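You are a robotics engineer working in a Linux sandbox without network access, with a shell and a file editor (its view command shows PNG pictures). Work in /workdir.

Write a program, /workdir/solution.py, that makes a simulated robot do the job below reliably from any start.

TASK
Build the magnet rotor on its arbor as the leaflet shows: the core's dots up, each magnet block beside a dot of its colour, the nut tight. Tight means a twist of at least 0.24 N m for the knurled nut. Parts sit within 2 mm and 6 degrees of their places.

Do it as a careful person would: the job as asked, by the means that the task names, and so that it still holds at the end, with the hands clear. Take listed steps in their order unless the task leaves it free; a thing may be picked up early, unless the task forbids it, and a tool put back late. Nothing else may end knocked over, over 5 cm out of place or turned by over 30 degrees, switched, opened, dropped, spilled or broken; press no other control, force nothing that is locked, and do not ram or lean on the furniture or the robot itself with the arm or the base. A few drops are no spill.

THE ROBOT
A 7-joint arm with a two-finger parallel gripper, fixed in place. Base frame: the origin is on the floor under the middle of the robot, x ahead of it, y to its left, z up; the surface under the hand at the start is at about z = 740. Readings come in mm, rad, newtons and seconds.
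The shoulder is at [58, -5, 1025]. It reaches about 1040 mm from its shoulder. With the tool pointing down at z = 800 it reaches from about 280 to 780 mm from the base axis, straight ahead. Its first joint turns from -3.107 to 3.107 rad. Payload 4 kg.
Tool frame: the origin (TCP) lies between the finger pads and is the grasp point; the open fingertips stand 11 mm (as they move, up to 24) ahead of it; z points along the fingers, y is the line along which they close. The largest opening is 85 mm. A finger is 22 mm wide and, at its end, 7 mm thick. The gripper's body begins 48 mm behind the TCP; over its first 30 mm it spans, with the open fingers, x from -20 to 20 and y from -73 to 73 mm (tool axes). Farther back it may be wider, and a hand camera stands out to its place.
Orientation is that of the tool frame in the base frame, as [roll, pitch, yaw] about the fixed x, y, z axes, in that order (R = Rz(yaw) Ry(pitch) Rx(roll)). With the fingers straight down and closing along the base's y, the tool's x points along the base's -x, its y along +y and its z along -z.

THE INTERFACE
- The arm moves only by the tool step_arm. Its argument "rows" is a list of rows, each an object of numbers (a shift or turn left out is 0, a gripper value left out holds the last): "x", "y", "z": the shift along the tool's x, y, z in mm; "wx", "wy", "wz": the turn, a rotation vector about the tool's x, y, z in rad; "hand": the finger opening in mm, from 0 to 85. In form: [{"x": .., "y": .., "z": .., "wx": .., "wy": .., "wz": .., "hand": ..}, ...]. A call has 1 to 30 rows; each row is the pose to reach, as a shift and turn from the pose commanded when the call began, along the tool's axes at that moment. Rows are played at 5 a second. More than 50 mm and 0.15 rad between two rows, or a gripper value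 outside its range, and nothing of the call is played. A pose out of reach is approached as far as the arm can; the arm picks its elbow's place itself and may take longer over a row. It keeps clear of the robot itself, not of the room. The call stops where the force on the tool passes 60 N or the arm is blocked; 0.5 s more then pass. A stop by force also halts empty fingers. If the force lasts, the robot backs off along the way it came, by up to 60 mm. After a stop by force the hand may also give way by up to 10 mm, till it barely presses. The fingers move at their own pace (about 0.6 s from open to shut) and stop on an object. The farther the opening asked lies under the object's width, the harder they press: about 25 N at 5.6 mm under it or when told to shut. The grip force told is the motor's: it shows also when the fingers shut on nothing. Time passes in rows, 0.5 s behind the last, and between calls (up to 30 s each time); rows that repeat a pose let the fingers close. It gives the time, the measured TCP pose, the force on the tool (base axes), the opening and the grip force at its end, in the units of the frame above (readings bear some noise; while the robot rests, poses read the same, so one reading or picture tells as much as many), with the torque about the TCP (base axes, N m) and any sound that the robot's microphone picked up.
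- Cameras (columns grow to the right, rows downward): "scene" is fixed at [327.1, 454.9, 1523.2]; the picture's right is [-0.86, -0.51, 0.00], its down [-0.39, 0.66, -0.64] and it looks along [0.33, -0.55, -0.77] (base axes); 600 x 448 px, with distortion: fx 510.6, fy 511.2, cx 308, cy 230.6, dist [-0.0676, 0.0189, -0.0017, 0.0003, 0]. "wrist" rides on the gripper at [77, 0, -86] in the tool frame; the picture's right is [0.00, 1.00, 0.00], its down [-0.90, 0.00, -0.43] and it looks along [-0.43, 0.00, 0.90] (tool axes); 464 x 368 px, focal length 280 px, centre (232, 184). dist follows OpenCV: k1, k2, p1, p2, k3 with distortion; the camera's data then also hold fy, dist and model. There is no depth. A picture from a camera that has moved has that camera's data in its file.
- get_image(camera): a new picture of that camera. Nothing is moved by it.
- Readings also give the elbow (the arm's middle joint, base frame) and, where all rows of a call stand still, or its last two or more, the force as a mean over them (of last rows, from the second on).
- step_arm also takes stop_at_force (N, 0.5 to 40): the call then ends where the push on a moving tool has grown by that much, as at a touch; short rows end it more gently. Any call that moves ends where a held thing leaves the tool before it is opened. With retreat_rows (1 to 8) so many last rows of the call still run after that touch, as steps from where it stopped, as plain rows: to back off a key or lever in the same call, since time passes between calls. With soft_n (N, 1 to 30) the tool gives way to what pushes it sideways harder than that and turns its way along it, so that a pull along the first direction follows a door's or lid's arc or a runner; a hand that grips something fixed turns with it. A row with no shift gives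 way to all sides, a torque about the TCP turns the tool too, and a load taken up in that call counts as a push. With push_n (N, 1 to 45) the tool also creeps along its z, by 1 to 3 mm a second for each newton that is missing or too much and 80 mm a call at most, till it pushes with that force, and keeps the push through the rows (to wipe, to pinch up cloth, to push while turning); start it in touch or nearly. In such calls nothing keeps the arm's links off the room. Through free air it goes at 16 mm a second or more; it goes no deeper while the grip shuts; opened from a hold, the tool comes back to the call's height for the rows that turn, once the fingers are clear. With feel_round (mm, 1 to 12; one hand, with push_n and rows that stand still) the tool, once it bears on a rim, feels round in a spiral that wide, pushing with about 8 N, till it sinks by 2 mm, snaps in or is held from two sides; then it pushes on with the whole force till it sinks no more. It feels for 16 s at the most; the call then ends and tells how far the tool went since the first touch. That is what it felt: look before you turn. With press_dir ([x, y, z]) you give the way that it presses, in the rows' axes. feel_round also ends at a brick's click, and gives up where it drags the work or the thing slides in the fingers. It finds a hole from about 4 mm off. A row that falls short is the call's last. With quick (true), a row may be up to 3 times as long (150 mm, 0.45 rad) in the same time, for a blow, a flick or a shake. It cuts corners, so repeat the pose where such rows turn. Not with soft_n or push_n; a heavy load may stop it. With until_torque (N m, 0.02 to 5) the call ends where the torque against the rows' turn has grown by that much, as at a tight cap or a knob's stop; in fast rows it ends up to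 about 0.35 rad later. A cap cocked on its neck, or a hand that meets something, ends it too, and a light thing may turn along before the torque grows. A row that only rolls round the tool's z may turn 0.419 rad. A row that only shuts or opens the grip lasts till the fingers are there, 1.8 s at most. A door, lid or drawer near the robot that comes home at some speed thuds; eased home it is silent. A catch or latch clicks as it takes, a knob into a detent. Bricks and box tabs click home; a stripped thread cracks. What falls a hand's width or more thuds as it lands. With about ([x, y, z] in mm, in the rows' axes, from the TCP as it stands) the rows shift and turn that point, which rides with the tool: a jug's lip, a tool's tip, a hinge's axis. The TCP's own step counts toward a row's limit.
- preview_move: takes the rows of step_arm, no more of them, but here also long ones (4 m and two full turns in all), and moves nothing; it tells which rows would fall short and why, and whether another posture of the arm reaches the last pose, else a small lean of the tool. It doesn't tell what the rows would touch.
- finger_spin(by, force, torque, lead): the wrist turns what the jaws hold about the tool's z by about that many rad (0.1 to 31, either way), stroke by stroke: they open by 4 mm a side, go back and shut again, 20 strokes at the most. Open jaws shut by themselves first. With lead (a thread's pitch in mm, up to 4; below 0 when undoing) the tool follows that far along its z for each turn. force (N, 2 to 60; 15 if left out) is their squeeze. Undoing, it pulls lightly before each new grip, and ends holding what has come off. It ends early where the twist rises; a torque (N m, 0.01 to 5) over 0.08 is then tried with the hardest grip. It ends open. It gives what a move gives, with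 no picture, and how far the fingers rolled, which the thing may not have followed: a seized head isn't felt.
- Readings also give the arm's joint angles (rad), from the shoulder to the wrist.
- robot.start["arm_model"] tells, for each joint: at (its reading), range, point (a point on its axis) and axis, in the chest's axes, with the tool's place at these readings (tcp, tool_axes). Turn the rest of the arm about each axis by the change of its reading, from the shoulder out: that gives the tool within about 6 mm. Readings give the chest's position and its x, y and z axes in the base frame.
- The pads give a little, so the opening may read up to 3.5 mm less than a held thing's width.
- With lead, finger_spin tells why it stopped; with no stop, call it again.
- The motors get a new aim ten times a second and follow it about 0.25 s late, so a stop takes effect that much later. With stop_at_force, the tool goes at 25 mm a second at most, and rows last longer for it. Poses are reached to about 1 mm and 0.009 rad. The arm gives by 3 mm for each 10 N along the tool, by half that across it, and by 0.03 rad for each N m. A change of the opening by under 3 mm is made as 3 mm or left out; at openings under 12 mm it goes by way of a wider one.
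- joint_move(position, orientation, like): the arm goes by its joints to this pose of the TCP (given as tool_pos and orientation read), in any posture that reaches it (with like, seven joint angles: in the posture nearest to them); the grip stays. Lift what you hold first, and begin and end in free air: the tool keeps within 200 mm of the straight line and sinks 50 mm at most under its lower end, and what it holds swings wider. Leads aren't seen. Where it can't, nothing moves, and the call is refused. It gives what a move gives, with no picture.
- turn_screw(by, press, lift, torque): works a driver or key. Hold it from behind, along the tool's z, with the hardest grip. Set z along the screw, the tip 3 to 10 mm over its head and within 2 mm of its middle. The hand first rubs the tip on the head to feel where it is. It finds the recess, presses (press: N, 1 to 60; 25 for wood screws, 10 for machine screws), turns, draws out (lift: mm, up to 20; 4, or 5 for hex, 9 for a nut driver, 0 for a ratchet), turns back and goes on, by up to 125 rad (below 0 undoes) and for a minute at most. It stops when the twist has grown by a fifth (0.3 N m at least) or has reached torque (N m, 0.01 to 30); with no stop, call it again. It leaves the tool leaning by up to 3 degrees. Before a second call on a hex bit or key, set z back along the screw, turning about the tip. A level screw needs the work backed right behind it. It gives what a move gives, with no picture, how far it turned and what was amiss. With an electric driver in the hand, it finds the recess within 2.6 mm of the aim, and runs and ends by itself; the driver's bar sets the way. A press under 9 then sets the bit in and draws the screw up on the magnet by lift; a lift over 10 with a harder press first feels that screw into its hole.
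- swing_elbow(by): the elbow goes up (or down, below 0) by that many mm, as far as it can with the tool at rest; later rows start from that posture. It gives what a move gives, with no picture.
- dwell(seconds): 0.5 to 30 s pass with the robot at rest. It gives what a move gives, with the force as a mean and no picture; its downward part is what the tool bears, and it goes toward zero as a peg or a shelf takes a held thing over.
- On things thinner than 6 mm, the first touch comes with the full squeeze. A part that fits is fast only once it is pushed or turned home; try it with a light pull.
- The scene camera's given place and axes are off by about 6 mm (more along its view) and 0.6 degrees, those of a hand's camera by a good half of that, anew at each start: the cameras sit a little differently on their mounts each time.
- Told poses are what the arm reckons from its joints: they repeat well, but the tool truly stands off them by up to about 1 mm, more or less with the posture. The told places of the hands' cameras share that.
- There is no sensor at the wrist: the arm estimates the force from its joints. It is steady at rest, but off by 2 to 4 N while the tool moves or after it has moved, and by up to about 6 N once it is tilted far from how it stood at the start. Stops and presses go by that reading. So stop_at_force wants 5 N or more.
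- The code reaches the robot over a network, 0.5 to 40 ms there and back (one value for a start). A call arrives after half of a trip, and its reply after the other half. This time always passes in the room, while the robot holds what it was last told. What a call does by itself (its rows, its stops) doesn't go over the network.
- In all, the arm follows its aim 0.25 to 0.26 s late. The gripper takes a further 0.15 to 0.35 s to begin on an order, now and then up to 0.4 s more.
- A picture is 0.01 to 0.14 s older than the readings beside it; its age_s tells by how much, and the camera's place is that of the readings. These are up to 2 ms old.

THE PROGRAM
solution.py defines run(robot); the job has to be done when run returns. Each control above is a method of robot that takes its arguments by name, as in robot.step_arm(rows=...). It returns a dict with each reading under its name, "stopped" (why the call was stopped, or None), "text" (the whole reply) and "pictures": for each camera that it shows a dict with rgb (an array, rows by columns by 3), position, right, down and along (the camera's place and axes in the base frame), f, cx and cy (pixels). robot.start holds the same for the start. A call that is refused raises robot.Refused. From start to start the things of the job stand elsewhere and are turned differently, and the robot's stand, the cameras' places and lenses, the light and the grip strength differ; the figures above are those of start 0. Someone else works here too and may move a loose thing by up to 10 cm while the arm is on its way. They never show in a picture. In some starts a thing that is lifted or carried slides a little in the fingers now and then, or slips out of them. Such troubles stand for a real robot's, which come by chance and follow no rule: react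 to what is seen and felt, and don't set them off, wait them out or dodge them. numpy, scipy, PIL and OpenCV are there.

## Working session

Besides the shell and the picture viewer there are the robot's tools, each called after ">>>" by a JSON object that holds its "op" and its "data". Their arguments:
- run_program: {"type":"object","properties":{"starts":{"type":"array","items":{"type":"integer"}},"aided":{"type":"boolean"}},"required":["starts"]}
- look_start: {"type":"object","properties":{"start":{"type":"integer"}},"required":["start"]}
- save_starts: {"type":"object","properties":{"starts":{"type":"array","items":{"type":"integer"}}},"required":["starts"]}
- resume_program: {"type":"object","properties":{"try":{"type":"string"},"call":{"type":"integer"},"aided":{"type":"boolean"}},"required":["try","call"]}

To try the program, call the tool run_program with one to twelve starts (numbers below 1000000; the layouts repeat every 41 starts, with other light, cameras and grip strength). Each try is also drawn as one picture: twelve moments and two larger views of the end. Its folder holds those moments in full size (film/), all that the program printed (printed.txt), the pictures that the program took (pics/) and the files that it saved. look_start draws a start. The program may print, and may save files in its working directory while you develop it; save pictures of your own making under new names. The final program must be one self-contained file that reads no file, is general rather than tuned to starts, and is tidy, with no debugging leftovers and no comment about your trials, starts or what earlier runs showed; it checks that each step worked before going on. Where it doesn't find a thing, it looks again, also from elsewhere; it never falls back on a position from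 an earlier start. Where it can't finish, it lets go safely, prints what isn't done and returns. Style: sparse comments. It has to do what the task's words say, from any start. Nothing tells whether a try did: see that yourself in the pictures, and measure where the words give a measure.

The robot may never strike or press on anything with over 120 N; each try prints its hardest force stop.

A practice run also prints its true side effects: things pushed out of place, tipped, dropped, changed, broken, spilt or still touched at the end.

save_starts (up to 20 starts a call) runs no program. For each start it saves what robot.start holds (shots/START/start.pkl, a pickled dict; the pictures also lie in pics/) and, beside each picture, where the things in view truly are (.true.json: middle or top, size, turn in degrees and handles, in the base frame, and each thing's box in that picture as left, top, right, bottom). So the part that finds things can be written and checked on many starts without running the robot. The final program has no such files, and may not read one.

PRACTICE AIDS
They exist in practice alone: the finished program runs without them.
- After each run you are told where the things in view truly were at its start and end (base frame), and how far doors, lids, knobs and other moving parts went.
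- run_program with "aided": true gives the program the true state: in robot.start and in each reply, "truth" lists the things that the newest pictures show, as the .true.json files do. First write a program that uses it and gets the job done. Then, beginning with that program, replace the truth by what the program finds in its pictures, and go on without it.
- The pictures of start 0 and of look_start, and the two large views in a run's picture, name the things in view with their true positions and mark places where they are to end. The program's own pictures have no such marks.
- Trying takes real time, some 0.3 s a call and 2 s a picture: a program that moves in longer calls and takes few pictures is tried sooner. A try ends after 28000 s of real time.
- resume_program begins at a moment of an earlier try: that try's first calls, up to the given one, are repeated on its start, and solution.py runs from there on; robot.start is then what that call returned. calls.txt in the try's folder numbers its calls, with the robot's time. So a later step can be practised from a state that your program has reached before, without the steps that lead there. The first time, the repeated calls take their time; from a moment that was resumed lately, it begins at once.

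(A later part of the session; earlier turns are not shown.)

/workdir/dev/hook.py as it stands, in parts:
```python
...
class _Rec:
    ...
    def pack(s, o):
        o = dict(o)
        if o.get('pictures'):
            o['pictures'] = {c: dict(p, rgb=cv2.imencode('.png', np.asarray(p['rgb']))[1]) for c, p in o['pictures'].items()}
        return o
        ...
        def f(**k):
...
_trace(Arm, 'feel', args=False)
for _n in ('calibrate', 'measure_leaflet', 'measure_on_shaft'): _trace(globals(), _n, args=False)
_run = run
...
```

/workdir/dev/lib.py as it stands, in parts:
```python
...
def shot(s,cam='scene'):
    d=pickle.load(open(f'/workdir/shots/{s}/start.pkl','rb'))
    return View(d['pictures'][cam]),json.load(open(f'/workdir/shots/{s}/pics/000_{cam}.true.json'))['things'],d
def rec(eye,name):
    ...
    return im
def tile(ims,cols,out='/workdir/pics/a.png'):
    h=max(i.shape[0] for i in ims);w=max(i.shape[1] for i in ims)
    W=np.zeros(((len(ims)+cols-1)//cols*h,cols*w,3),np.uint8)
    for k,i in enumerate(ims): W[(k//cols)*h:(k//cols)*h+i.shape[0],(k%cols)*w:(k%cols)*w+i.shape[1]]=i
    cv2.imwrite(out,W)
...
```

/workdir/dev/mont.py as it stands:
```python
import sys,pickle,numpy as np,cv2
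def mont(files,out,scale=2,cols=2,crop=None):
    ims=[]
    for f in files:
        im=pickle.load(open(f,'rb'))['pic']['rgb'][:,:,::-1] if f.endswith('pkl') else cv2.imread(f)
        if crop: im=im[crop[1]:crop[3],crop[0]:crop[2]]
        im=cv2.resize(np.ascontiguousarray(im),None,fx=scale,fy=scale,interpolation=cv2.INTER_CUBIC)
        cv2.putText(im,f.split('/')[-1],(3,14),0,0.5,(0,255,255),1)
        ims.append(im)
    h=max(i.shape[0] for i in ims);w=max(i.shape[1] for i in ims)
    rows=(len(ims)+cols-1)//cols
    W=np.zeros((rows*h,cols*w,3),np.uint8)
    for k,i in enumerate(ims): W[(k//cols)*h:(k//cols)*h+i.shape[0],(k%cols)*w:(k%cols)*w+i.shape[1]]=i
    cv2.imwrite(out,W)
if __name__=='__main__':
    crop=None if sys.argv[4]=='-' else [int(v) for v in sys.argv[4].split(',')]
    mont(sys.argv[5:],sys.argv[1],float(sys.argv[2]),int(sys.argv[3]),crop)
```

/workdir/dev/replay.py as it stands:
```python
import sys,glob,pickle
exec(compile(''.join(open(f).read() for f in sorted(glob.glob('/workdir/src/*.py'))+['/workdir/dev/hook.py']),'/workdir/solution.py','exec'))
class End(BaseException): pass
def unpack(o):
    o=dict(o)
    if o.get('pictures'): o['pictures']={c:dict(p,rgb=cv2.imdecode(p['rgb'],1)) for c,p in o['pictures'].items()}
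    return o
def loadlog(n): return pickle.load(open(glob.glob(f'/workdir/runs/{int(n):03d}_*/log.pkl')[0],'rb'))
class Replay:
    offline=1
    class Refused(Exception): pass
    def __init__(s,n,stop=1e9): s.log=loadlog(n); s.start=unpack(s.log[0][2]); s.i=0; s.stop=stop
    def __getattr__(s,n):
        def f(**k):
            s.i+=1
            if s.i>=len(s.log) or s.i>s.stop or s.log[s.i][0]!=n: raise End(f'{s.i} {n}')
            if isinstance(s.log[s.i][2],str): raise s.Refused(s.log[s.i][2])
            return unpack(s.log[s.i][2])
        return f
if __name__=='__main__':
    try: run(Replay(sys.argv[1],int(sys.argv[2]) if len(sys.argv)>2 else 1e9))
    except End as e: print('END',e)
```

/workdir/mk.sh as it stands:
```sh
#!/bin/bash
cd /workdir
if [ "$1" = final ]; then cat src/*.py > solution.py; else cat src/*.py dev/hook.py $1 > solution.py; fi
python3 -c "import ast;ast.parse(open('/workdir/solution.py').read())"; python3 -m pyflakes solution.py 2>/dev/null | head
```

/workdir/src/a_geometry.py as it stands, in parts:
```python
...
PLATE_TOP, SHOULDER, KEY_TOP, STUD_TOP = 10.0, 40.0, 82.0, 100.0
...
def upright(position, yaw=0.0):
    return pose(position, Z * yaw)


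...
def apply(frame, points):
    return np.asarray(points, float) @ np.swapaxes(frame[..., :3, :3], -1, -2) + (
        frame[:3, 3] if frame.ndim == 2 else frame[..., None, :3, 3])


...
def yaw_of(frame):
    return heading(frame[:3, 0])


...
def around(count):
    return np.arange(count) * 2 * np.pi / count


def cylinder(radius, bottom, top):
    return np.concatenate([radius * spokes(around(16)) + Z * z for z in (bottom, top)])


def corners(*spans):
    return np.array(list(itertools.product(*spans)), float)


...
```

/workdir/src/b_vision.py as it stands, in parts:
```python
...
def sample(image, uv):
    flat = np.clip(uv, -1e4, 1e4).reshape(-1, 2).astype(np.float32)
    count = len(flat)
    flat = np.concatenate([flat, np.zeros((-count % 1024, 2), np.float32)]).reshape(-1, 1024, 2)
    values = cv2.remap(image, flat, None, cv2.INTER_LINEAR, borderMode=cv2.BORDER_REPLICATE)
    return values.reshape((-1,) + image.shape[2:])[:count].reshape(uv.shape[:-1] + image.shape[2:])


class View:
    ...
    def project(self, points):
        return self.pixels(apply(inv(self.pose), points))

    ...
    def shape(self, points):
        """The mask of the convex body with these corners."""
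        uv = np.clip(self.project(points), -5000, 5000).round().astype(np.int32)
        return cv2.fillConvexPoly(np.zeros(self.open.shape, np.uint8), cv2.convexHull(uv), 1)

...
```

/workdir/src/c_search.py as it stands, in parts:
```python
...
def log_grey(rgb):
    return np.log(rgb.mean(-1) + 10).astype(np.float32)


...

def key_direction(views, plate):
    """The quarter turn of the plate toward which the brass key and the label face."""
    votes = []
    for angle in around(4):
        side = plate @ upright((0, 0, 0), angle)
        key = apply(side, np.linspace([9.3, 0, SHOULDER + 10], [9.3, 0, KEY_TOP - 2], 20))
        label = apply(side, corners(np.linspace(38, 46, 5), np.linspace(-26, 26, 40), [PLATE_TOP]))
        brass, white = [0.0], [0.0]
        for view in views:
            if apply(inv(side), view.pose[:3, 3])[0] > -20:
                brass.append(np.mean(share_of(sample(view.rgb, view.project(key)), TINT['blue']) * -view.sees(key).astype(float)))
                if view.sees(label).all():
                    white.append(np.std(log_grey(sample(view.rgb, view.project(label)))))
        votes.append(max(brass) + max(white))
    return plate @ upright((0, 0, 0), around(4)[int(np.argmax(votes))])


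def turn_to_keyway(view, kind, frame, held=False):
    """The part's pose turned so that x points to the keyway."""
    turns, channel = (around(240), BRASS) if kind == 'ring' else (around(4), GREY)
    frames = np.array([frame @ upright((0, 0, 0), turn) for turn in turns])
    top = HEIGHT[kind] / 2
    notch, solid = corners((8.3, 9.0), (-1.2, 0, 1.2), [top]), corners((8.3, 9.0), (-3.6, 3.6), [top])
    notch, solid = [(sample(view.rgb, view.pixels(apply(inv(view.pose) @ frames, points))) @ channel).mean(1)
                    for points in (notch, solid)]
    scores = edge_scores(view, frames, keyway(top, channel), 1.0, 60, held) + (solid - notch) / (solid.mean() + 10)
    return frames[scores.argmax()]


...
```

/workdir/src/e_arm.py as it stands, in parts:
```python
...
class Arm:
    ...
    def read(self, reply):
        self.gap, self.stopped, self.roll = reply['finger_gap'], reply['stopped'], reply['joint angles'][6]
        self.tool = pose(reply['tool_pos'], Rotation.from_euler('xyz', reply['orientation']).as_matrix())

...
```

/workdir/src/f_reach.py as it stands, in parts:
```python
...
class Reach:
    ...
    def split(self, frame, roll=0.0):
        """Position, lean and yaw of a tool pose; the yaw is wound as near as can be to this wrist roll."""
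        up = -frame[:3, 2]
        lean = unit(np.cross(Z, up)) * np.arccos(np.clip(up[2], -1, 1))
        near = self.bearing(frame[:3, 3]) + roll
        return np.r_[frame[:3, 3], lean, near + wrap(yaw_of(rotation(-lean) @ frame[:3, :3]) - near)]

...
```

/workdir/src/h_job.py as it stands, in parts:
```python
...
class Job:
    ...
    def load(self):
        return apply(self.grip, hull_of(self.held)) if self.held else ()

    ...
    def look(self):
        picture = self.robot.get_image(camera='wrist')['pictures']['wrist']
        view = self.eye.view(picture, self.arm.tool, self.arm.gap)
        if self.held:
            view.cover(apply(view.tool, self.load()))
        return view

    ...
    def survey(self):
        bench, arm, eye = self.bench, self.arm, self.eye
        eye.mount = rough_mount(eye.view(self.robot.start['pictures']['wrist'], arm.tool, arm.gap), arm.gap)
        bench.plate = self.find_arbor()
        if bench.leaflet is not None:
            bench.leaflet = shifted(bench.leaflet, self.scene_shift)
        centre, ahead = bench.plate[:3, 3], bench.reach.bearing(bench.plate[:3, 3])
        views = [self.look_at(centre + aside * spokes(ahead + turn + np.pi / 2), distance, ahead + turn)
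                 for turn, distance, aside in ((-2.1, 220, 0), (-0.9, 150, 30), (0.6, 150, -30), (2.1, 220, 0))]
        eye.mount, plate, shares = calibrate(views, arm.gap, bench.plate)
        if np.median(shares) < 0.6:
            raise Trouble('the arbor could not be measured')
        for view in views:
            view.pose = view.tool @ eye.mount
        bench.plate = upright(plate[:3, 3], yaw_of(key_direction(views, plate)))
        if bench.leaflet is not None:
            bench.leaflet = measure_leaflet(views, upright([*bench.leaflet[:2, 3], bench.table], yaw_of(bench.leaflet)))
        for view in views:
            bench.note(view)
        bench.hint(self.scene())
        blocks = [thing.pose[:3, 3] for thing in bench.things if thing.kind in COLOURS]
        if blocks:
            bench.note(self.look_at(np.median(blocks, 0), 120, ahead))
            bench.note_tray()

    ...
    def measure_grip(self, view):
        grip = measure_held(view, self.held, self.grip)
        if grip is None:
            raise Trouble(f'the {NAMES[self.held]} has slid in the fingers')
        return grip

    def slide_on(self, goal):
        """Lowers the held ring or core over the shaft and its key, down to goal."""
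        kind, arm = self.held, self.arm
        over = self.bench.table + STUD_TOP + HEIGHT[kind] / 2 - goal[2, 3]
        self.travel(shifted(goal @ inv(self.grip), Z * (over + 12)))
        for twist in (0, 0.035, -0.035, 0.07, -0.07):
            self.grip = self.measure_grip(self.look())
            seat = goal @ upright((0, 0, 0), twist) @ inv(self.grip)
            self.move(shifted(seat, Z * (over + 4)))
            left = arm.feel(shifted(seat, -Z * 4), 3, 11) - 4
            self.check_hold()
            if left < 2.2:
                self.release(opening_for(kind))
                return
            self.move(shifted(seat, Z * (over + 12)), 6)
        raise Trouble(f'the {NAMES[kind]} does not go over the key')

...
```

>>> {"op": "run_program", "data": {"starts": [4], "aided": true}}

```text
start 4: the program ran to its end; ended at 341 s after 200 calls; force stops 0; side effects: none; picture: runs/011_start4/film.png
truly, at the start (base frame, mm): rotor core middle [747.0, -106.0, 755.0], turned 39.0 degrees; end ring middle [597.0, -301.0, 744.0], turned -104.0 degrees; end ring middle [604.0, -178.0, 744.0], turned 105.0 degrees; magnet block middle [605.0, 267.0, 759.0], turned 0.0 degrees; magnet block middle [655.0, 267.0, 759.0], turned 0.0 degrees; magnet block middle [605.0, 222.0, 759.0], turned 0.0 degrees; magnet block middle [655.0, 222.0, 759.0], turned 0.0 degrees; magnet block middle [605.0, 177.0, 759.0], turned 0.0 degrees; magnet block middle [655.0, 177.0, 759.0], turned 0.0 degrees; magnet block middle [605.0, 132.0, 759.0], turned 0.0 degrees; magnet block middle [655.0, 132.0, 759.0], turned 0.0 degrees; knurled nut middle [744.0, -344.0, 746.0], turned 126.0 degrees
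truly, at the end (base frame, mm): rotor core middle [747.0, -106.0, 755.0], turned 39.0 degrees; end ring middle [597.0, -301.0, 744.0], turned -104.0 degrees; end ring middle [640.0, -140.0, 744.0], turned 134.0 degrees; magnet block middle [605.0, 267.0, 759.0], turned 0.0 degrees; magnet block middle [655.0, 267.0, 759.0], turned 0.0 degrees; magnet block middle [605.0, 222.0, 759.0], turned 0.0 degrees; magnet block middle [655.0, 222.0, 759.0], turned 0.0 degrees; magnet block middle [605.0, 177.0, 759.0], turned 0.0 degrees; magnet block middle [655.0, 177.0, 759.0], turned 0.0 degrees; magnet block middle [605.0, 132.0, 759.0], turned 0.0 degrees; magnet block middle [655.0, 132.0, 759.0], turned 0.0 degrees; leaflet middle [961.0, 73.0, 873.0], turned -93.0 degrees
easure_grip  -> <[ 0.1 -0.1 18.2] y179.4 t1.0>
   #105 180s feel  -> 45.59
   #107 182s measure_grip  -> <[ 0.  -0.1 18.8] y179.6 t2.3>
   #109 186s feel  -> 45.12
   #111 188s measure_grip  -> <[ 0.  -0.2 18.6] y179.5 t2.9>
   #113 192s feel  -> 45.33
   #115 194s measure_grip  -> <[ 0.3 -0.1 18.2] y179.7 t3.3>
   #117 198s feel  -> 45.50
== #118 200s let_go 
== #118 200s set_down 
   #121 210s feel  -> 8.11
   #126 217s measure_on_shaft  -> None
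   #126 217s is_in ring 44.00 -> False
   #126 217s plan_grasp ring<[ 639.9 -140.3  743.8] y135.0 t0.0> [1] -> (<[ 639.9 -140.3  761.7] y-45.0 t0.0> True)
   #128 220s measure  -> <[ 640.2 -140.7  744.3] y137.0 t0.1>
   #130 224s feel  -> 1.08
   #131 224s measure  -> <[ 640.4 -140.4  744.2] y135.3 t0.1>
   #136 235s measure_grip  -> <[ 0.4 -0.1 18.4] y179.2 t0.6>
   #138 238s feel  -> 45.98
   #140 240s measure_grip  -> <[ 0.4 -0.1 18.3] y179.3 t1.1>
   #142 244s feel  -> 45.70
   #144 246s measure_grip  -> <[ 0.3 -0.2 18.4] y179.0 t1.3>
   #146 249s feel  -> 45.56
   #148 251s measure_grip  -> <[ 0.2 -0.2 18.2] y179.0 t1.7>
   #150 255s feel  -> 45.93
   #152 257s measure_grip  -> <[ 0.4 -0.2 18. ] y179.0 t1.9>
   #154 261s feel  -> 46.03
== #155 262s let_go 
== #155 262s set_down 
   #158 273s feel  -> 8.33
   #163 280s measure_on_shaft  -> None
   #163 280s is_in ring 44.00 -> False
   #163 280s plan_grasp ring<[ 639.9 -140.3  743.8] y135.0 t0.0> [1] -> (<[ 639.9 -140.3  761.7] y-45.0 t0.0> True)
   #165 282s measure  -> <[ 640.3 -140.3  744.3] y135.2 t0.1>
   #167 285s feel  -> -0.38
   #168 285s measure  -> <[ 640.  -140.2  744.2] y133.9 t0.1>
   #173 296s measure_grip  -> <[ 0.  -0.2 18.1] y-178.9 t0.4>
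   #175 300s feel  -> 45.55
   #177 302s measure_grip  -> <[ 0.1 -0.1 18. ] y-179.3 t0.8>
   #179 305s feel  -> 45.64
   #181 307s measure_grip  -> <[-0.  -0.2 18. ] y-179.6 t1.1>
   #183 311s feel  -> 45.43
   #185 313s measure_grip  -> <[-0.1 -0.2 17.7] y-179.8 t1.6>
   #187 317s feel  -> 45.88
   #189 319s measure_grip  -> <[ 0.2 -0.1 17.5] y179.4 t1.7>
   #191 322s feel  -> 45.92
== #192 324s let_go 
== #192 324s set_down 
   #195 334s feel  -> 8.32
   #200 341s measure_on_shaft  -> None
   #200 341s is_in ring 44.00 -> False
!! #200 341s build ring 44.00 TROUBLE the end ring does not go over the key
Stopped: the end ring does not go over the key. Not done: end ring, core, red block, red block, red block, red block, blue block, blue block, blue block, blue block, end ring, nut.
cpu 12 calls 201 pics 47
```

```bash
cd /workdir; cut -c1-220 runs/011_start4/printed.txt | head -30; cat >> dev/lib.py <<'E'
def loadlog(n): return pickle.load(open(glob.glob(f'/workdir/runs/{int(n):03d}_*/log.pkl')[0],'rb'))
E
cat > dev/pics.py <<'E'
# usage: pics.py run scale cols idx...   (call numbers of get_image; 'a-b' ranges)
import sys,glob,pickle,cv2,numpy as np
log=pickle.load(open(glob.glob(f'/workdir/runs/{int(sys.argv[1]):03d}_*/log.pkl')[0],'rb'))
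sc,cols=float(sys.argv[2]),int(sys.argv[3]); ims=[]
for a in sys.argv[4:]:
    lo,hi=(map(int,a.split('-')) if '-' in a else (int(a),int(a)))
    for i in range(lo,min(hi+1,len(log))):
        o=log[i][2]
        if isinstance(o,dict) and o.get('pictures'):
            for c,p in o['pictures'].items():
                im=cv2.imdecode(p['rgb'],1)[:,:,::-1]; im=cv2.resize(np.ascontiguousarray(im),(int(464*sc),int(368*sc)),interpolation=cv2.INTER_AREA if sc<1 else cv2.INTER_CUBIC)
                cv2.putText(im,f'#{i}',(3,14),0,0.5,(0,255,255),1); ims.append(im)
h,w=ims[0].shape[:2]; W=np.zeros(((len(ims)+cols-1)//cols*h,cols*w,3),np.uint8)
for k,i in enumerate(ims): W[(k//cols)*h:(k//cols)*h+h,(k%cols)*w:(k%cols)*w+w]=i
cv2.imwrite('/workdir/pics/a.png',W)
E
python3 dev/pics.py 11 0.7 4 1-28
```

```text
== #0 0s survey 
   #4 12s find_arbor  -> <[639.8   0.2 740.8] y0.0 t0.0>
   #12 23s calibrate  -> (<[ 79.1  -2.5 -91.8] y90.0 t25.5> <[639.9  -0.3 739.8] y0.0 t0.0> (0.99 0.99 0.98 0.96))
   #12 23s measure_leaflet  -> <[866.7  77.5 739.8] y177.5 t0.0>
== #15 30s build ring 44.00
   #15 30s plan_grasp ring<[ 603.8 -178.3  743.5] y106.6 t0.0> [1] -> (<[ 603.8 -178.3  761.4] y-73.4 t0.0> True)
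   #17 35s measure  -> <[ 604.  -178.7  744.3] y104.7 t0.2>
   #19 38s feel  -> -0.57
   #20 38s measure  -> <[ 603.7 -178.3  744.1] y104.9 t0.2>
   #25 50s measure_grip  -> <[-0.5 -0.2 18.5] y-179.0 t0.5>
   #27 53s feel  -> 45.47
   #29 55s measure_grip  -> <[-0.5 -0.2 18.5] y-179.3 t0.9>
   #31 59s feel  -> 45.42
   #33 61s measure_grip  -> <[-0.4 -0.1 18.2] y-179.3 t1.4>
   #35 64s feel  -> 45.58
   #37 66s measure_grip  -> <[-0.3 -0.2 17.9] y-179.5 t1.7>
   #39 70s feel  -> 45.71
   #41 72s measure_grip  -> <[-0.2 -0.1 17.9] y-179.3 t1.9>
   #43 76s feel  -> 46.05
== #44 78s let_go 
== #44 78s set_down 
   #47 88s feel  -> 8.56
   #52 95s measure_on_shaft  -> None
   #52 95s is_in ring 44.00 -> False
   #52 95s plan_grasp ring<[ 639.9 -140.3  743.8] y135.0 t0.0> [1] -> (<[ 639.9 -140.3  761.7] y-45.0 t0.0> True)
   #54 97s measure  -> <[ 640.4 -139.8  744.4] y134.6 t0.1>
   #56 100s feel  -> 0.06
   #57 100s measure  -> <[ 640.6 -139.7  744. ] y134.3 t0.1>
   #62 111s measure_grip  -> <[ 0.  -0.1 18.4] y179.4 t0.5>
   #64 115s feel  -> 45.99Traceback (most recent call last):
  File "/workdir/dev/pics.py", line 3, in <module>
    log=pickle.load(open(glob.glob(f'/workdir/runs/{int(sys.argv[1]):03d}_*/log.pkl')[0],'rb'))
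                         ~~~~~~~~~~~~~~~~~~~~~~~~~~~~~~~~~~~~~~~~~~~~~~~~~~~~~~~~~~~~^^^
IndexError: list index out of range
```

View /workdir/pics/a.png

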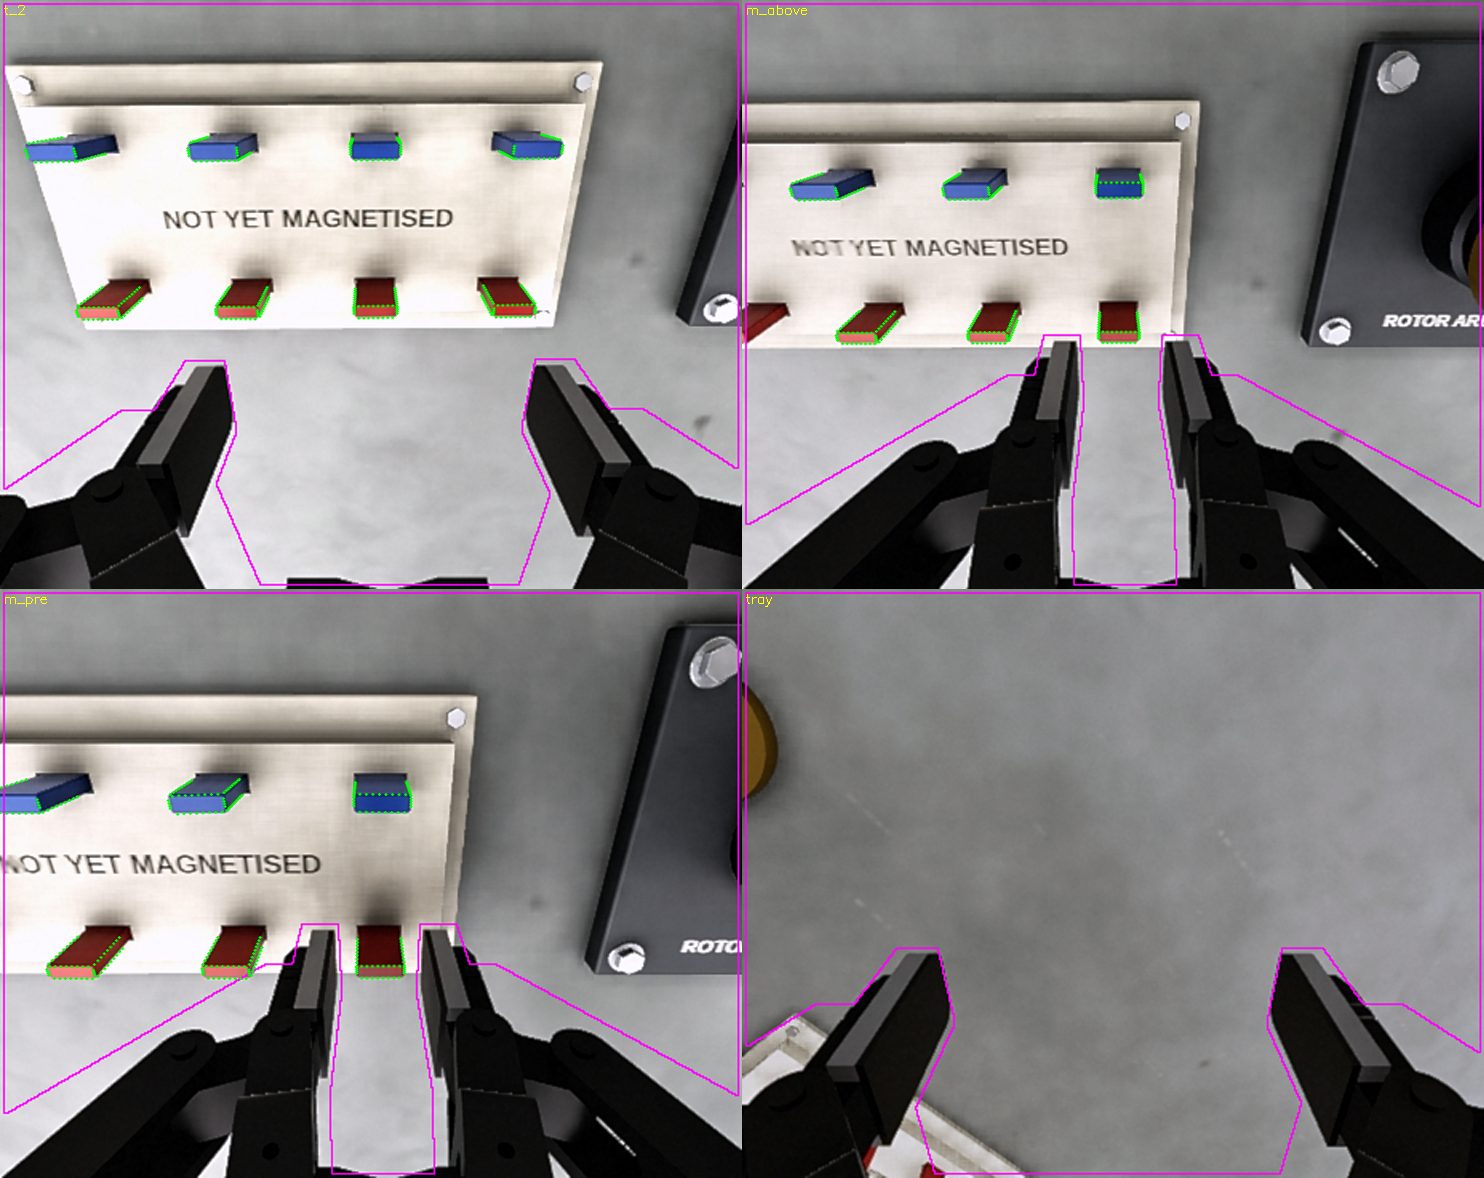

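```bash
cd /workdir; ls -la runs/011_start4 | head; ls runs/011_start4/pics | head -30 | tr '\n' ' '; cat runs/011_start4/pics/$(ls runs/011_start4/pics | grep json | sed -n 3p) | head -c 900; cd dev; python3 mont.py ../pics/a.png 0.7 4 - $(ls ../runs/011_start4/pics/*.png | head -12)
```

```text
total 1408
drwxr-xr-x  4 agent agent    4096 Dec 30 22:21 .
drwxr-xr-x 11 agent agent    4096 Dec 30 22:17 ..
-rw-r--r--  1 agent agent    4085 Jan  1  1970 calls.txt
drwxr-xr-x  2 agent agent    4096 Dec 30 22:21 film
-rw-r--r--  1 agent agent 1339073 Jan  1  1970 film.png
drwxr-xr-x  2 agent agent    4096 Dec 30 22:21 pics
-rw-r--r--  1 agent agent    4818 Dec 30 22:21 printed.txt
-rw-r--r--  1 agent agent   71693 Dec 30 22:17 solution.py
000_scene.json 000_scene.png 000_wrist.json 000_wrist.png 005_wrist.json 005_wrist.png 008_wrist.json 008_wrist.png 010_wrist.json 010_wrist.png 012_wrist.json 012_wrist.png 015_wrist.json 015_wrist.png 016_scene.json 016_scene.png 018_wrist.json 018_wrist.png 021_wrist.json 021_wrist.png 024_wrist.json 024_wrist.png 031_wrist.json 031_wrist.png 036_wrist.json 036_wrist.png 041_wrist.json 041_wrist.png 046_wrist.json 046_wrist.png {"position": [709.1, 10.4, 1056.2], "right": [0.0122, -0.9999, 0.0], "down": [-0.9024, -0.011, 0.4308], "along": [-0.4307, -0.0052, -0.9025], "f": 279.5, "cx": 232.0, "cy": 184.0, "age_s": 0.043}
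```

View /workdir/pics/a.png

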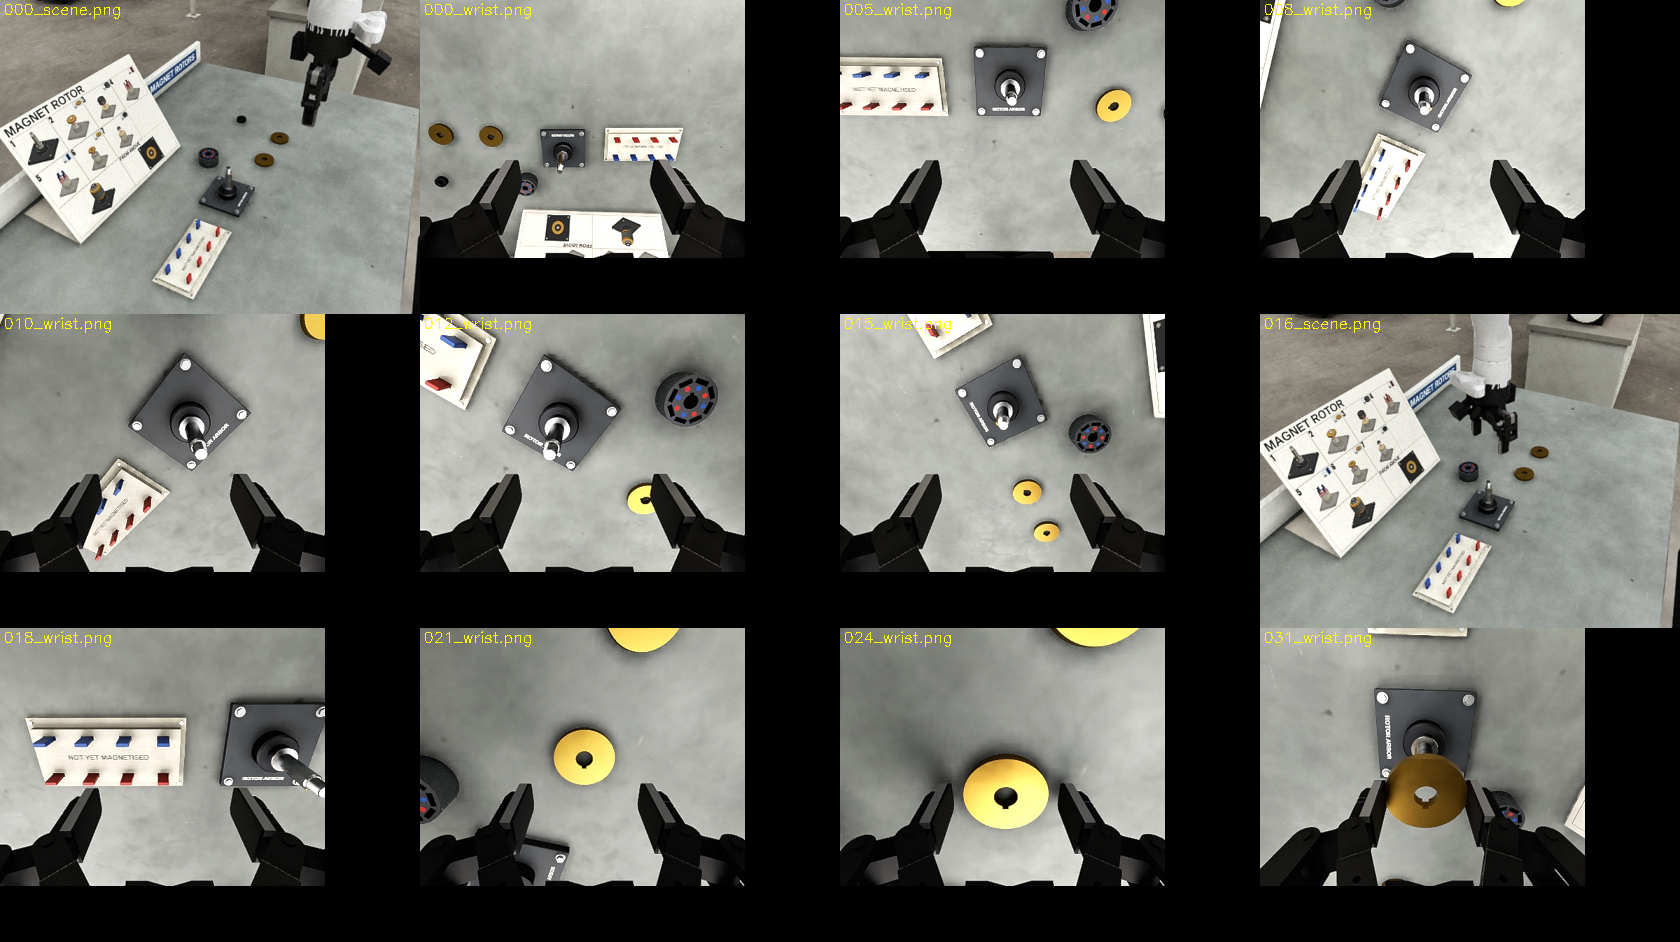

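```bash
cd /workdir; python3 - <<'E'
s=open('dev/hook.py').read()
s=s.replace("dict(p, rgb=cv2.imencode('.png', np.asarray(p['rgb']))[1])","dict(p, rgb=None)")
s=s.replace("for _n in ('calibrate',","for _n in ('key_direction', 'calibrate',")
open('dev/hook.py','w').write(s)
open('dev/logs.py','w').write('''import glob,pickle,cv2,numpy as np
def loadlog(n):
    d=glob.glob(f'/workdir/runs/{int(n):03d}_*')[0]
    log=pickle.load(open(d+'/log.pkl','rb'))
    files={c:sorted(glob.glob(f'{d}/pics/*_{c}.png'),key=lambda f:int(f.split('/')[-1].split('_')[0])) for c in ('scene','wrist')}
    for _,_,o in log:
        if isinstance(o,dict):
            for c,p in (o.get('pictures') or {}).items():
                p['rgb']=cv2.imread(files[c].pop(0))[:,:,::-1].copy() if files[c] else np.zeros((368,464,3),np.uint8)
    return log
''')
s=open('dev/replay.py').read()
s=s[:s.index('def unpack')]+'from logs import loadlog\nunpack=lambda o:o\n'+s[s.index('class Replay'):]
open('dev/replay.py','w').write(s)
s=open('dev/lib.py').read()
s=s[:s.index('def loadlog')]+'from logs import loadlog\n'
open('dev/lib.py','w').write(s)
s=open('dev/pics.py').read()
s=s.replace("log=pickle.load(open(glob.glob(f'/workdir/runs/{int(sys.argv[1]):03d}_*/log.pkl')[0],'rb'))","from logs import loadlog\nlog=loadlog(sys.argv[1])").replace("cv2.imdecode(p['rgb'],1)","p['rgb']")
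open('dev/pics.py','w').write(s)

s=open('src/c_search.py').read()
old=s[s.index('def key_direction'):s.index('def turn_to_keyway')]
new='''def key_direction(views, plate):
    """The yaw of the plate's side that bears the label, toward which the key faces."""
    shaft = apply(plate, np.r_[cylinder(24, PLATE_TOP, SHOULDER), cylinder(11, SHOULDER, STUD_TOP + 2)])
    label = corners(np.linspace(37, 47, 8), np.linspace(-26, 26, 50), [PLATE_TOP])
    lettering = [[] for _ in range(4)]
    for view in views:
        free = view.open * (1 - view.shape(shaft))
        for side, angle in zip(lettering, around(4)):
            uv = view.project(apply(plate @ upright((0, 0, 0), angle), label))
            grey = log_grey(sample(view.rgb, uv))[sample(free, uv) > 0.99]
            if len(grey) > 0.3 * len(label):
                side.append(np.percentile(grey, 92) - np.percentile(grey, 30))
    return yaw_of(plate) + around(4)[np.argmax([np.median(side or [0]) for side in lettering])]


'''
open('src/c_search.py','w').write(s.replace(old,new))
s=open('src/h_job.py').read()
s=s.replace("yaw_of(key_direction(views, plate))","key_direction(views, plate)")
s=s.replace('''            self.grip = self.measure_grip(self.look())
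            seat = goal @ upright((0, 0, 0), twist) @ inv(self.grip)''','''            seat = goal @ upright((0, 0, 0), twist) @ inv(self.measure_grip(self.look()))''')
open('src/h_job.py','w').write(s)
E
./mk.sh
```

```text
(no output)
```

>>> {"op": "run_program", "data": {"starts": [4], "aided": true}}

```text
start 4: the program ran to its end; ended at 532 s after 240 calls; force stops 0; side effects: none; picture: runs/012_start4/film.png
truly, at the start (base frame, mm): rotor core middle [747.0, -106.0, 755.0], turned 39.0 degrees; end ring middle [597.0, -301.0, 744.0], turned -104.0 degrees; end ring middle [604.0, -178.0, 744.0], turned 105.0 degrees; magnet block middle [605.0, 267.0, 759.0], turned 0.0 degrees; magnet block middle [655.0, 267.0, 759.0], turned 0.0 degrees; magnet block middle [605.0, 222.0, 759.0], turned 0.0 degrees; magnet block middle [655.0, 222.0, 759.0], turned 0.0 degrees; magnet block middle [605.0, 177.0, 759.0], turned 0.0 degrees; magnet block middle [655.0, 177.0, 759.0], turned 0.0 degrees; magnet block middle [605.0, 132.0, 759.0], turned 0.0 degrees; magnet block middle [655.0, 132.0, 759.0], turned 0.0 degrees; knurled nut middle [744.0, -344.0, 746.0], turned 126.0 degrees
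truly, at the end (base frame, mm): rotor core middle [640.0, 0.0, 803.0], turned -179.0 degrees; end ring middle [640.0, 0.0, 784.0], turned -178.0 degrees; end ring middle [640.0, 0.0, 822.0], turned -179.0 degrees; knurled nut middle [640.0, 0.0, 832.0], turned 111.0 degrees; leaflet middle [961.0, 73.0, 873.0], turned -93.0 degrees
ue 63.00
   #165 243s plan_grasp blue<[653.8 222.2 758.8] y162.3 t0.0> [4] -> (<[653.8 222.2 788.5] y-17.7 t0.0> True)
   #167 245s measure  -> <[655.1 222.4 758.8] y0.5 t0.1>
   #169 248s feel  -> 0.21
   #170 248s measure  -> <[654.9 222.2 758.8] y-0.4 t0.0>
   #174 255s measure_grip  -> <[-0.1 -0.1 30.1] y0.7 t0.6>
   #174 255s measure_core  -> <[639.6  -0.4 802.5] y-179.8 t0.0>
   #176 260s feel  -> 0.31
   #180 265s measure_core  -> <[639.6  -0.4 802.5] y-179.5 t0.0>
   #180 265s is_in blue 63.00 -> True
== #180 265s build blue 63.00
   #180 265s plan_grasp blue<[654.9 266.7 758.8] y3.3 t0.0> [2] -> (<[654.9 266.7 788.5] y3.3 t0.0> True)
   #182 268s measure  -> <[655.  267.1 758.8] y0.4 t0.0>
   #184 271s feel  -> -0.70
   #185 271s measure  -> <[655.  267.1 758.8] y-0.2 t0.1>
   #189 277s measure_grip  -> <[-0.2 -0.1 29.3] y0.5 t0.3>
   #189 277s measure_core  -> <[639.5  -0.4 802.5] y-179.5 t0.0>
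   #191 282s feel  -> 0.00
   #195 286s measure_core  -> <[639.4  -0.5 802.5] y-179.4 t0.0>
   #195 286s is_in blue 63.00 -> True
== #195 286s build ring 82.00
   #195 286s plan_grasp ring<[ 600.4 -177.8  743.8] y112.7 t0.1> [1] -> (<[ 600.4 -177.8  761.7] y-67.3 t0.0> True)
   #198 292s measure  -> <[ 599.7 -178.   744.3] y108.2 t0.2>
   #200 295s feel  -> -0.09
   #201 295s measure  -> <[ 600.2 -178.1  744.1] y108.3 t0.2>
   #206 304s measure_grip  -> <[-0.2 -0.  18.4] y-175.6 t0.3>
   #208 308s feel  -> 4.29
   #212 313s measure_on_shaft  -> <[640.5  -0.2 822.9] y-180.0 t0.5>
   #212 313s is_in ring 82.00 -> True
== #212 313s build nut 92.00
   #212 313s plan_grasp nut<[ 743.9 -344.8  745.8] y0.0 t0.0> [12] -> (<[ 745.8 -345.9  766.8] y-30.0 t11.5> False)
   #214 316s measure  -> <[ 743.9 -344.3  745.9] y0.0 t0.0>
   #216 319s feel  -> 0.40
   #217 319s measure  -> <[ 744.1 -344.6  746.6] y0.0 t0.1>
== #219 322s set_down 
   #221 329s feel  -> 8.52
   #223 331s plan_grasp nut<[ 759.9 -100.3  745.8] y0.0 t0.0> [12] -> (<[ 759.9 -100.3  765.1] y0.0 t0.0> True)
   #225 334s measure  -> <[759.6 -99.8 746.1] y-0.0 t0.1>
   #227 336s feel  -> -0.02
   #228 336s measure  -> <[760.2 -99.6 746.5] y-0.0 t0.1>
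   #232 343s measure_grip  -> <[-0.5 -0.  20.2] y0.2 t0.5>
   #234 347s feel  -> 7.23
   #237 finger_spin STOP the twist at the wrist rose to the torque asked for [640.0, 0.3, 853.8] 47.2
   #240 532s measure_on_shaft  -> <[639.7  -0.2 831. ] y-180.0 t0.4>
   #240 532s is_in nut 92.00 -> True
The rotor is built and its nut is tight.
cpu 14 calls 241 pics 67
```

```bash
cd /workdir; cut -c1-170 runs/012_start4/printed.txt | head -90
```

```text
== #0 0s survey 
   #4 12s find_arbor  -> <[639.8   0.2 740.7] y0.0 t0.0>
   #12 23s calibrate  -> (<[ 79.1  -2.6 -91.8] y90.0 t25.5> <[639.9  -0.3 739.8] y0.0 t0.0> (0.99 0.99 0.98 0.97))
   #12 23s key_direction  -> 3.14
   #12 23s measure_leaflet  -> <[866.6  77.5 739.8] y177.5 t0.0>
== #15 30s build ring 44.00
   #15 30s plan_grasp ring<[ 603.8 -178.5  743.7] y106.1 t0.0> [1] -> (<[ 603.8 -178.5  761.6] y-73.9 t0.0> True)
   #17 35s measure  -> <[ 604.  -178.6  744.3] y106.3 t0.1>
   #19 38s feel  -> -0.28
   #20 38s measure  -> <[ 603.8 -178.5  744.1] y104.9 t0.2>
   #23 step_arm STOP stopped in row 10: the held thing left the tool; the commanded pose is now the measured one [604.0, -178.6, 911.5] 43.5
   #23 SOUND {'heard': 'thud'}
== #23 43s let_go 
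   #25 46s measure_on_shaft  -> None
   #25 46s is_in ring 44.00 -> False
   #25 46s plan_grasp ring<[ 597.3 -300.9  743.5] y-105.5 t0.0> [1] -> (<[ 597.3 -300.9  761.4] y74.5 t0.0> True)
   #28 52s measure  -> <[ 597.2 -300.4  744.4] y-104.1 t0.2>
   #30 54s feel  -> 0.13
   #31 54s measure  -> <[ 597.1 -300.4  744.3] y-103.9 t0.3>
   #36 64s measure_grip  -> <[-0.   0.  19.1] y178.6 t0.8>
   #38 67s feel  -> 46.09
   #40 69s measure_grip  -> <[-0.1  0.  18.7] y178.4 t1.6>
   #43 76s feel  -> 4.03
   #47 81s measure_on_shaft  -> <[640.1  -0.2 784.5] y-180.0 t0.2>
   #47 81s is_in ring 44.00 -> True
== #47 81s build core 63.00
   #47 81s plan_grasp core<[ 746.6 -106.3  754.5] y38.7 t0.1> [1] -> (<[ 746.6 -106.3  770.7] y-71.3 t0.0> True)
   #49 85s measure  -> <[ 746.4 -105.7  754.4] y38.7 t0.1>
   #51 88s feel  -> -0.52
   #52 88s measure  -> <[ 746.6 -105.7  754.7] y38.7 t0.0>
   #57 99s measure_grip  -> <[-0.6  0.  15.5] y-109.8 t0.2>
   #59 105s feel  -> 4.06
   #63 110s measure_on_shaft  -> <[639.9  -0.5 802.6] y-179.8 t0.2>
   #63 110s is_in core 63.00 -> True
== #63 110s build red 63.00
   #63 110s plan_grasp red<[605.1 132.2 758.8] y178.5 t0.0> [8] -> (<[605.1 132.2 788.5] y-1.5 t0.0> True)
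   #65 113s measure  -> <[604.9 132.2 758.8] y0.5 t0.0>
   #67 115s feel  -> -0.40
   #68 115s measure  -> <[604.9 132.4 758.8] y0.2 t0.1>
   #72 121s measure_grip  -> <[-0.1  0.  29.5] y0.4 t1.5>
   #72 121s measure_core  -> <[639.8  -0.7 802.6] y-179.8 t0.0>
   #74 126s feel  -> 0.11
   #78 130s measure_core  -> <[639.6  -0.7 802.6] y179.9 t0.0>
   #78 130s is_in red 63.00 -> True
== #78 130s build red 63.00
!! #78 130s plan_grasp red<[754.5 -93.9 758.8] y23.1 t0.0> [6] TROUBLE the fingers cannot get at the red block
== #78 130s let_go 
   #80 131s measure_core  -> <[639.6  -0.7 802.5] y179.8 t0.0>
   #80 131s is_in red 63.00 -> False
!! #80 131s plan_grasp red<[ 739.5 -120.7  758.8] y12.0 t0.1> [6] TROUBLE the fingers cannot get at the red block
== #80 131s let_go 
   #82 132s measure_core  -> <[639.6  -0.7 802.5] y179.8 t0.0>
   #82 132s is_in red 63.00 -> False
!! #82 132s plan_grasp red<[ 761.1 -114.7  758.8] y18.8 t0.0> [6] TROUBLE the fingers cannot get at the red block
== #82 132s let_go 
   #84 133s measure_core  -> <[639.6  -0.7 802.5] y179.8 t0.0>
   #84 133s is_in red 63.00 -> False
   #84 133s plan_grasp red<[605.1 177.  758.8] y4.0 t0.0> [6] -> (<[605.1 177.  788.5] y4.0 t0.0> True)
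   #86 136s measure  -> <[604.8 177.3 758.8] y0.1 t0.0>
   #88 138s feel  -> -0.00
   #89 138s measure  -> <[605.1 177.3 758.8] y-0.1 t0.1>
   #93 145s measure_grip  -> <[ 0.1  0.2 29.8] y0.4 t0.6>
   #93 145s measure_core  -> <[639.6  -0.5 802.5] y179.8 t0.0>
   #95 150s feel  -> -0.42
   #99 154s measure_core  -> <[639.5  -0.7 802.5] y180.0 t0.0>
   #99 154s is_in red 63.00 -> True
== #99 154s build red 63.00
   #99 154s plan_grasp red<[604.7 222.  758.8] y-179.7 t0.0> [4] -> (<[604.7 222.  788.5] y0.3 t0.0> True)
   #101 156s measure  -> <[604.8 222.3 758.8] y-0.2 t0.0>
   #103 159s feel  -> -0.30
   #104 159s measure  -> <[605.  222.2 758.8] y-0.4 t0.0>
   #108 166s measure_grip  -> <[ 0.4  0.  29.6] y0.5 t1.4>
   #108 166s measure_core  -> <[639.5  -0.1 802.5] y179.9 t0.0>
   #110 170s feel  -> 0.07
   #114 174s measure_core  -> <[639.6   0.1 802.5] y-179.9 t0.0>
   #114 174s is_in red 63.00 -> True
== #114 174s build red 63.00
   #114 174s plan_grasp red<[604.1 267.1 758.8] y164.3 t0.0> [2] -> (<[604.1 267.1 788.5] y-15.7 t0.0> True)
   #116 177s measure  -> <[604.8 267.4 758.8] y0.0 t0.1>
   #118 180s feel  -> 0.01
   #119 180s measure  -> <[604.9 267.3 758.8] y-0.2 t0.0>
   #123 187s measure_grip  -> <[ 0.3  0.1 30. ] y0.2 t1.3>
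   #123 187s measure_core  -> <[639.5  -0.  802.5] y-179.9 t0.0>
   #125 192s feel  -> -0.41
   #129 196s measure_core  -> <[639.6   0.2 802.5] y-179.8 t0.0>
   #129 196s is_in red 63.00 -> True
== #129 196s build blue 63.00
   #129 196s plan_grasp blue<[654.7 132.2 758.8] y0.3 t0.0> [8] -> (<[654.7 132.2 788.5] y0.3 t0.0> True)
   #131 199s measure  -> <[655.  132.1 758.8] y-0.2 t0.0>
   #133 202s feel  -> 0.29
```

View /workdir/runs/012_start4/film.png

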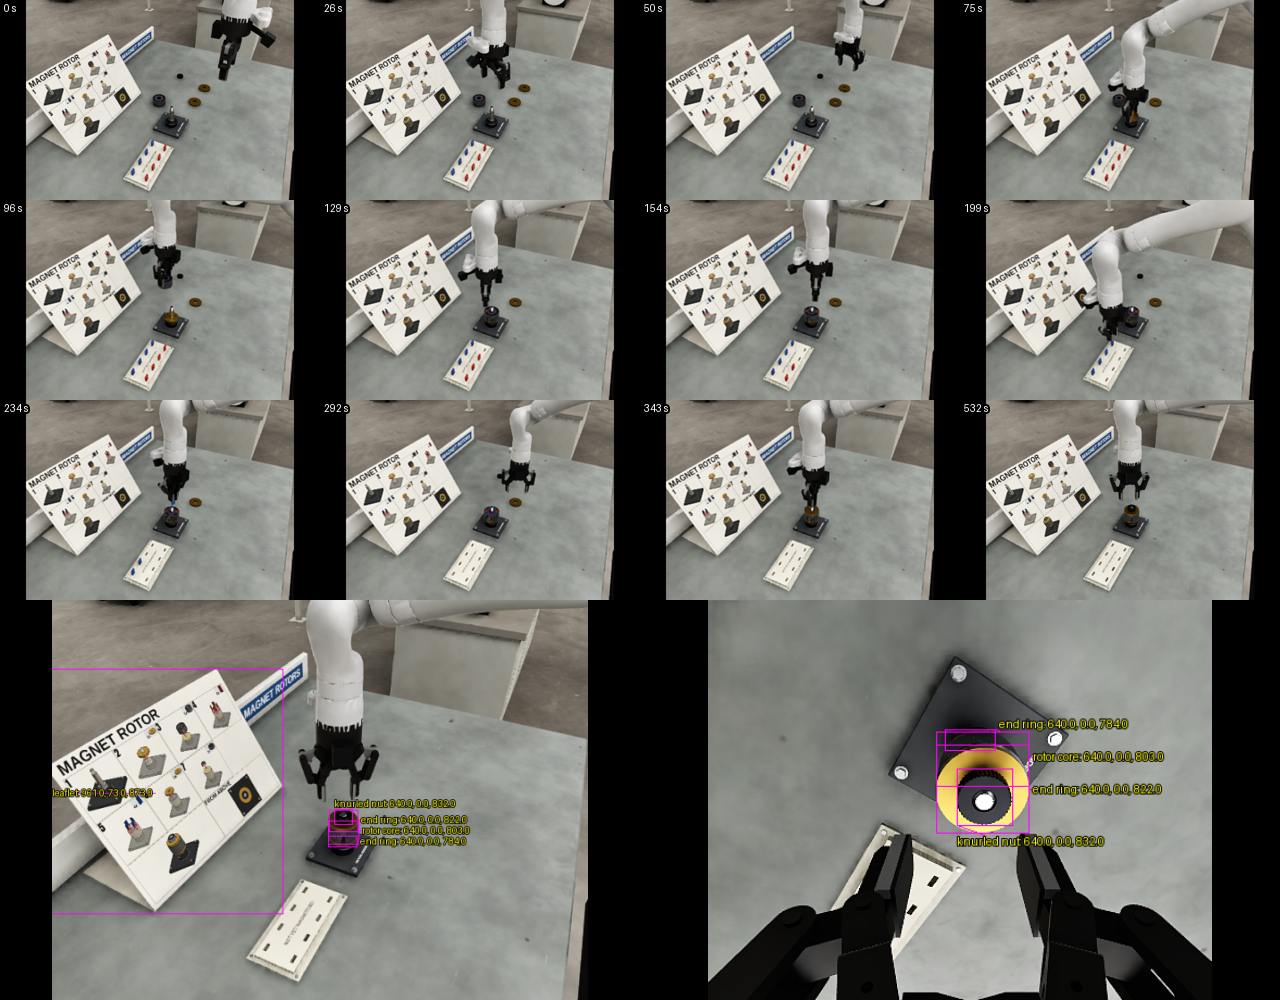

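```bash
cd /workdir/dev; cat > calls.py <<'E'
import sys
from logs import *
log=pickle.load(open(glob.glob(f'/workdir/runs/{int(sys.argv[1]):03d}_*/log.pkl')[0],'rb'))
for i in range(int(sys.argv[2]),min(int(sys.argv[3])+1,len(log))):
    n,k,o=log[i]
    if isinstance(o,str): print(i,n,'REFUSED',o[:150]); continue
    if n=='get_image':
        if len(sys.argv)>4: print(i,n,[(t['name'][:8],t['centre'],t['yaw'],t['tilt']) for t in o.get('truth') or [] if sys.argv[4] in t['name']])
        continue
    print(i,n,len(k.get('rows',[])),{a:b for a,b in k.items() if a!='rows' and n!='joint_move'} or '',o['t'],o['tool_pos'],np.round(o['orientation'],2),'gap',o['finger_gap'],o['grip_force'],'F',o['wrist_force'],'q',np.round(o['joint angles'],1),(o['stopped'] or '')[:50])
E
python3 calls.py 12 1 40 ring | cut -c1-230
```

```text
Traceback (most recent call last):
  File "/workdir/dev/calls.py", line 3, in <module>
    log=pickle.load(open(glob.glob(f'/workdir/runs/{int(sys.argv[1]):03d}_*/log.pkl')[0],'rb'))
                         ~~~~~~~~~~~~~~~~~~~~~~~~~~~~~~~~~~~~~~~~~~~~~~~~~~~~~~~~~~~~^^^
IndexError: list index out of range
```

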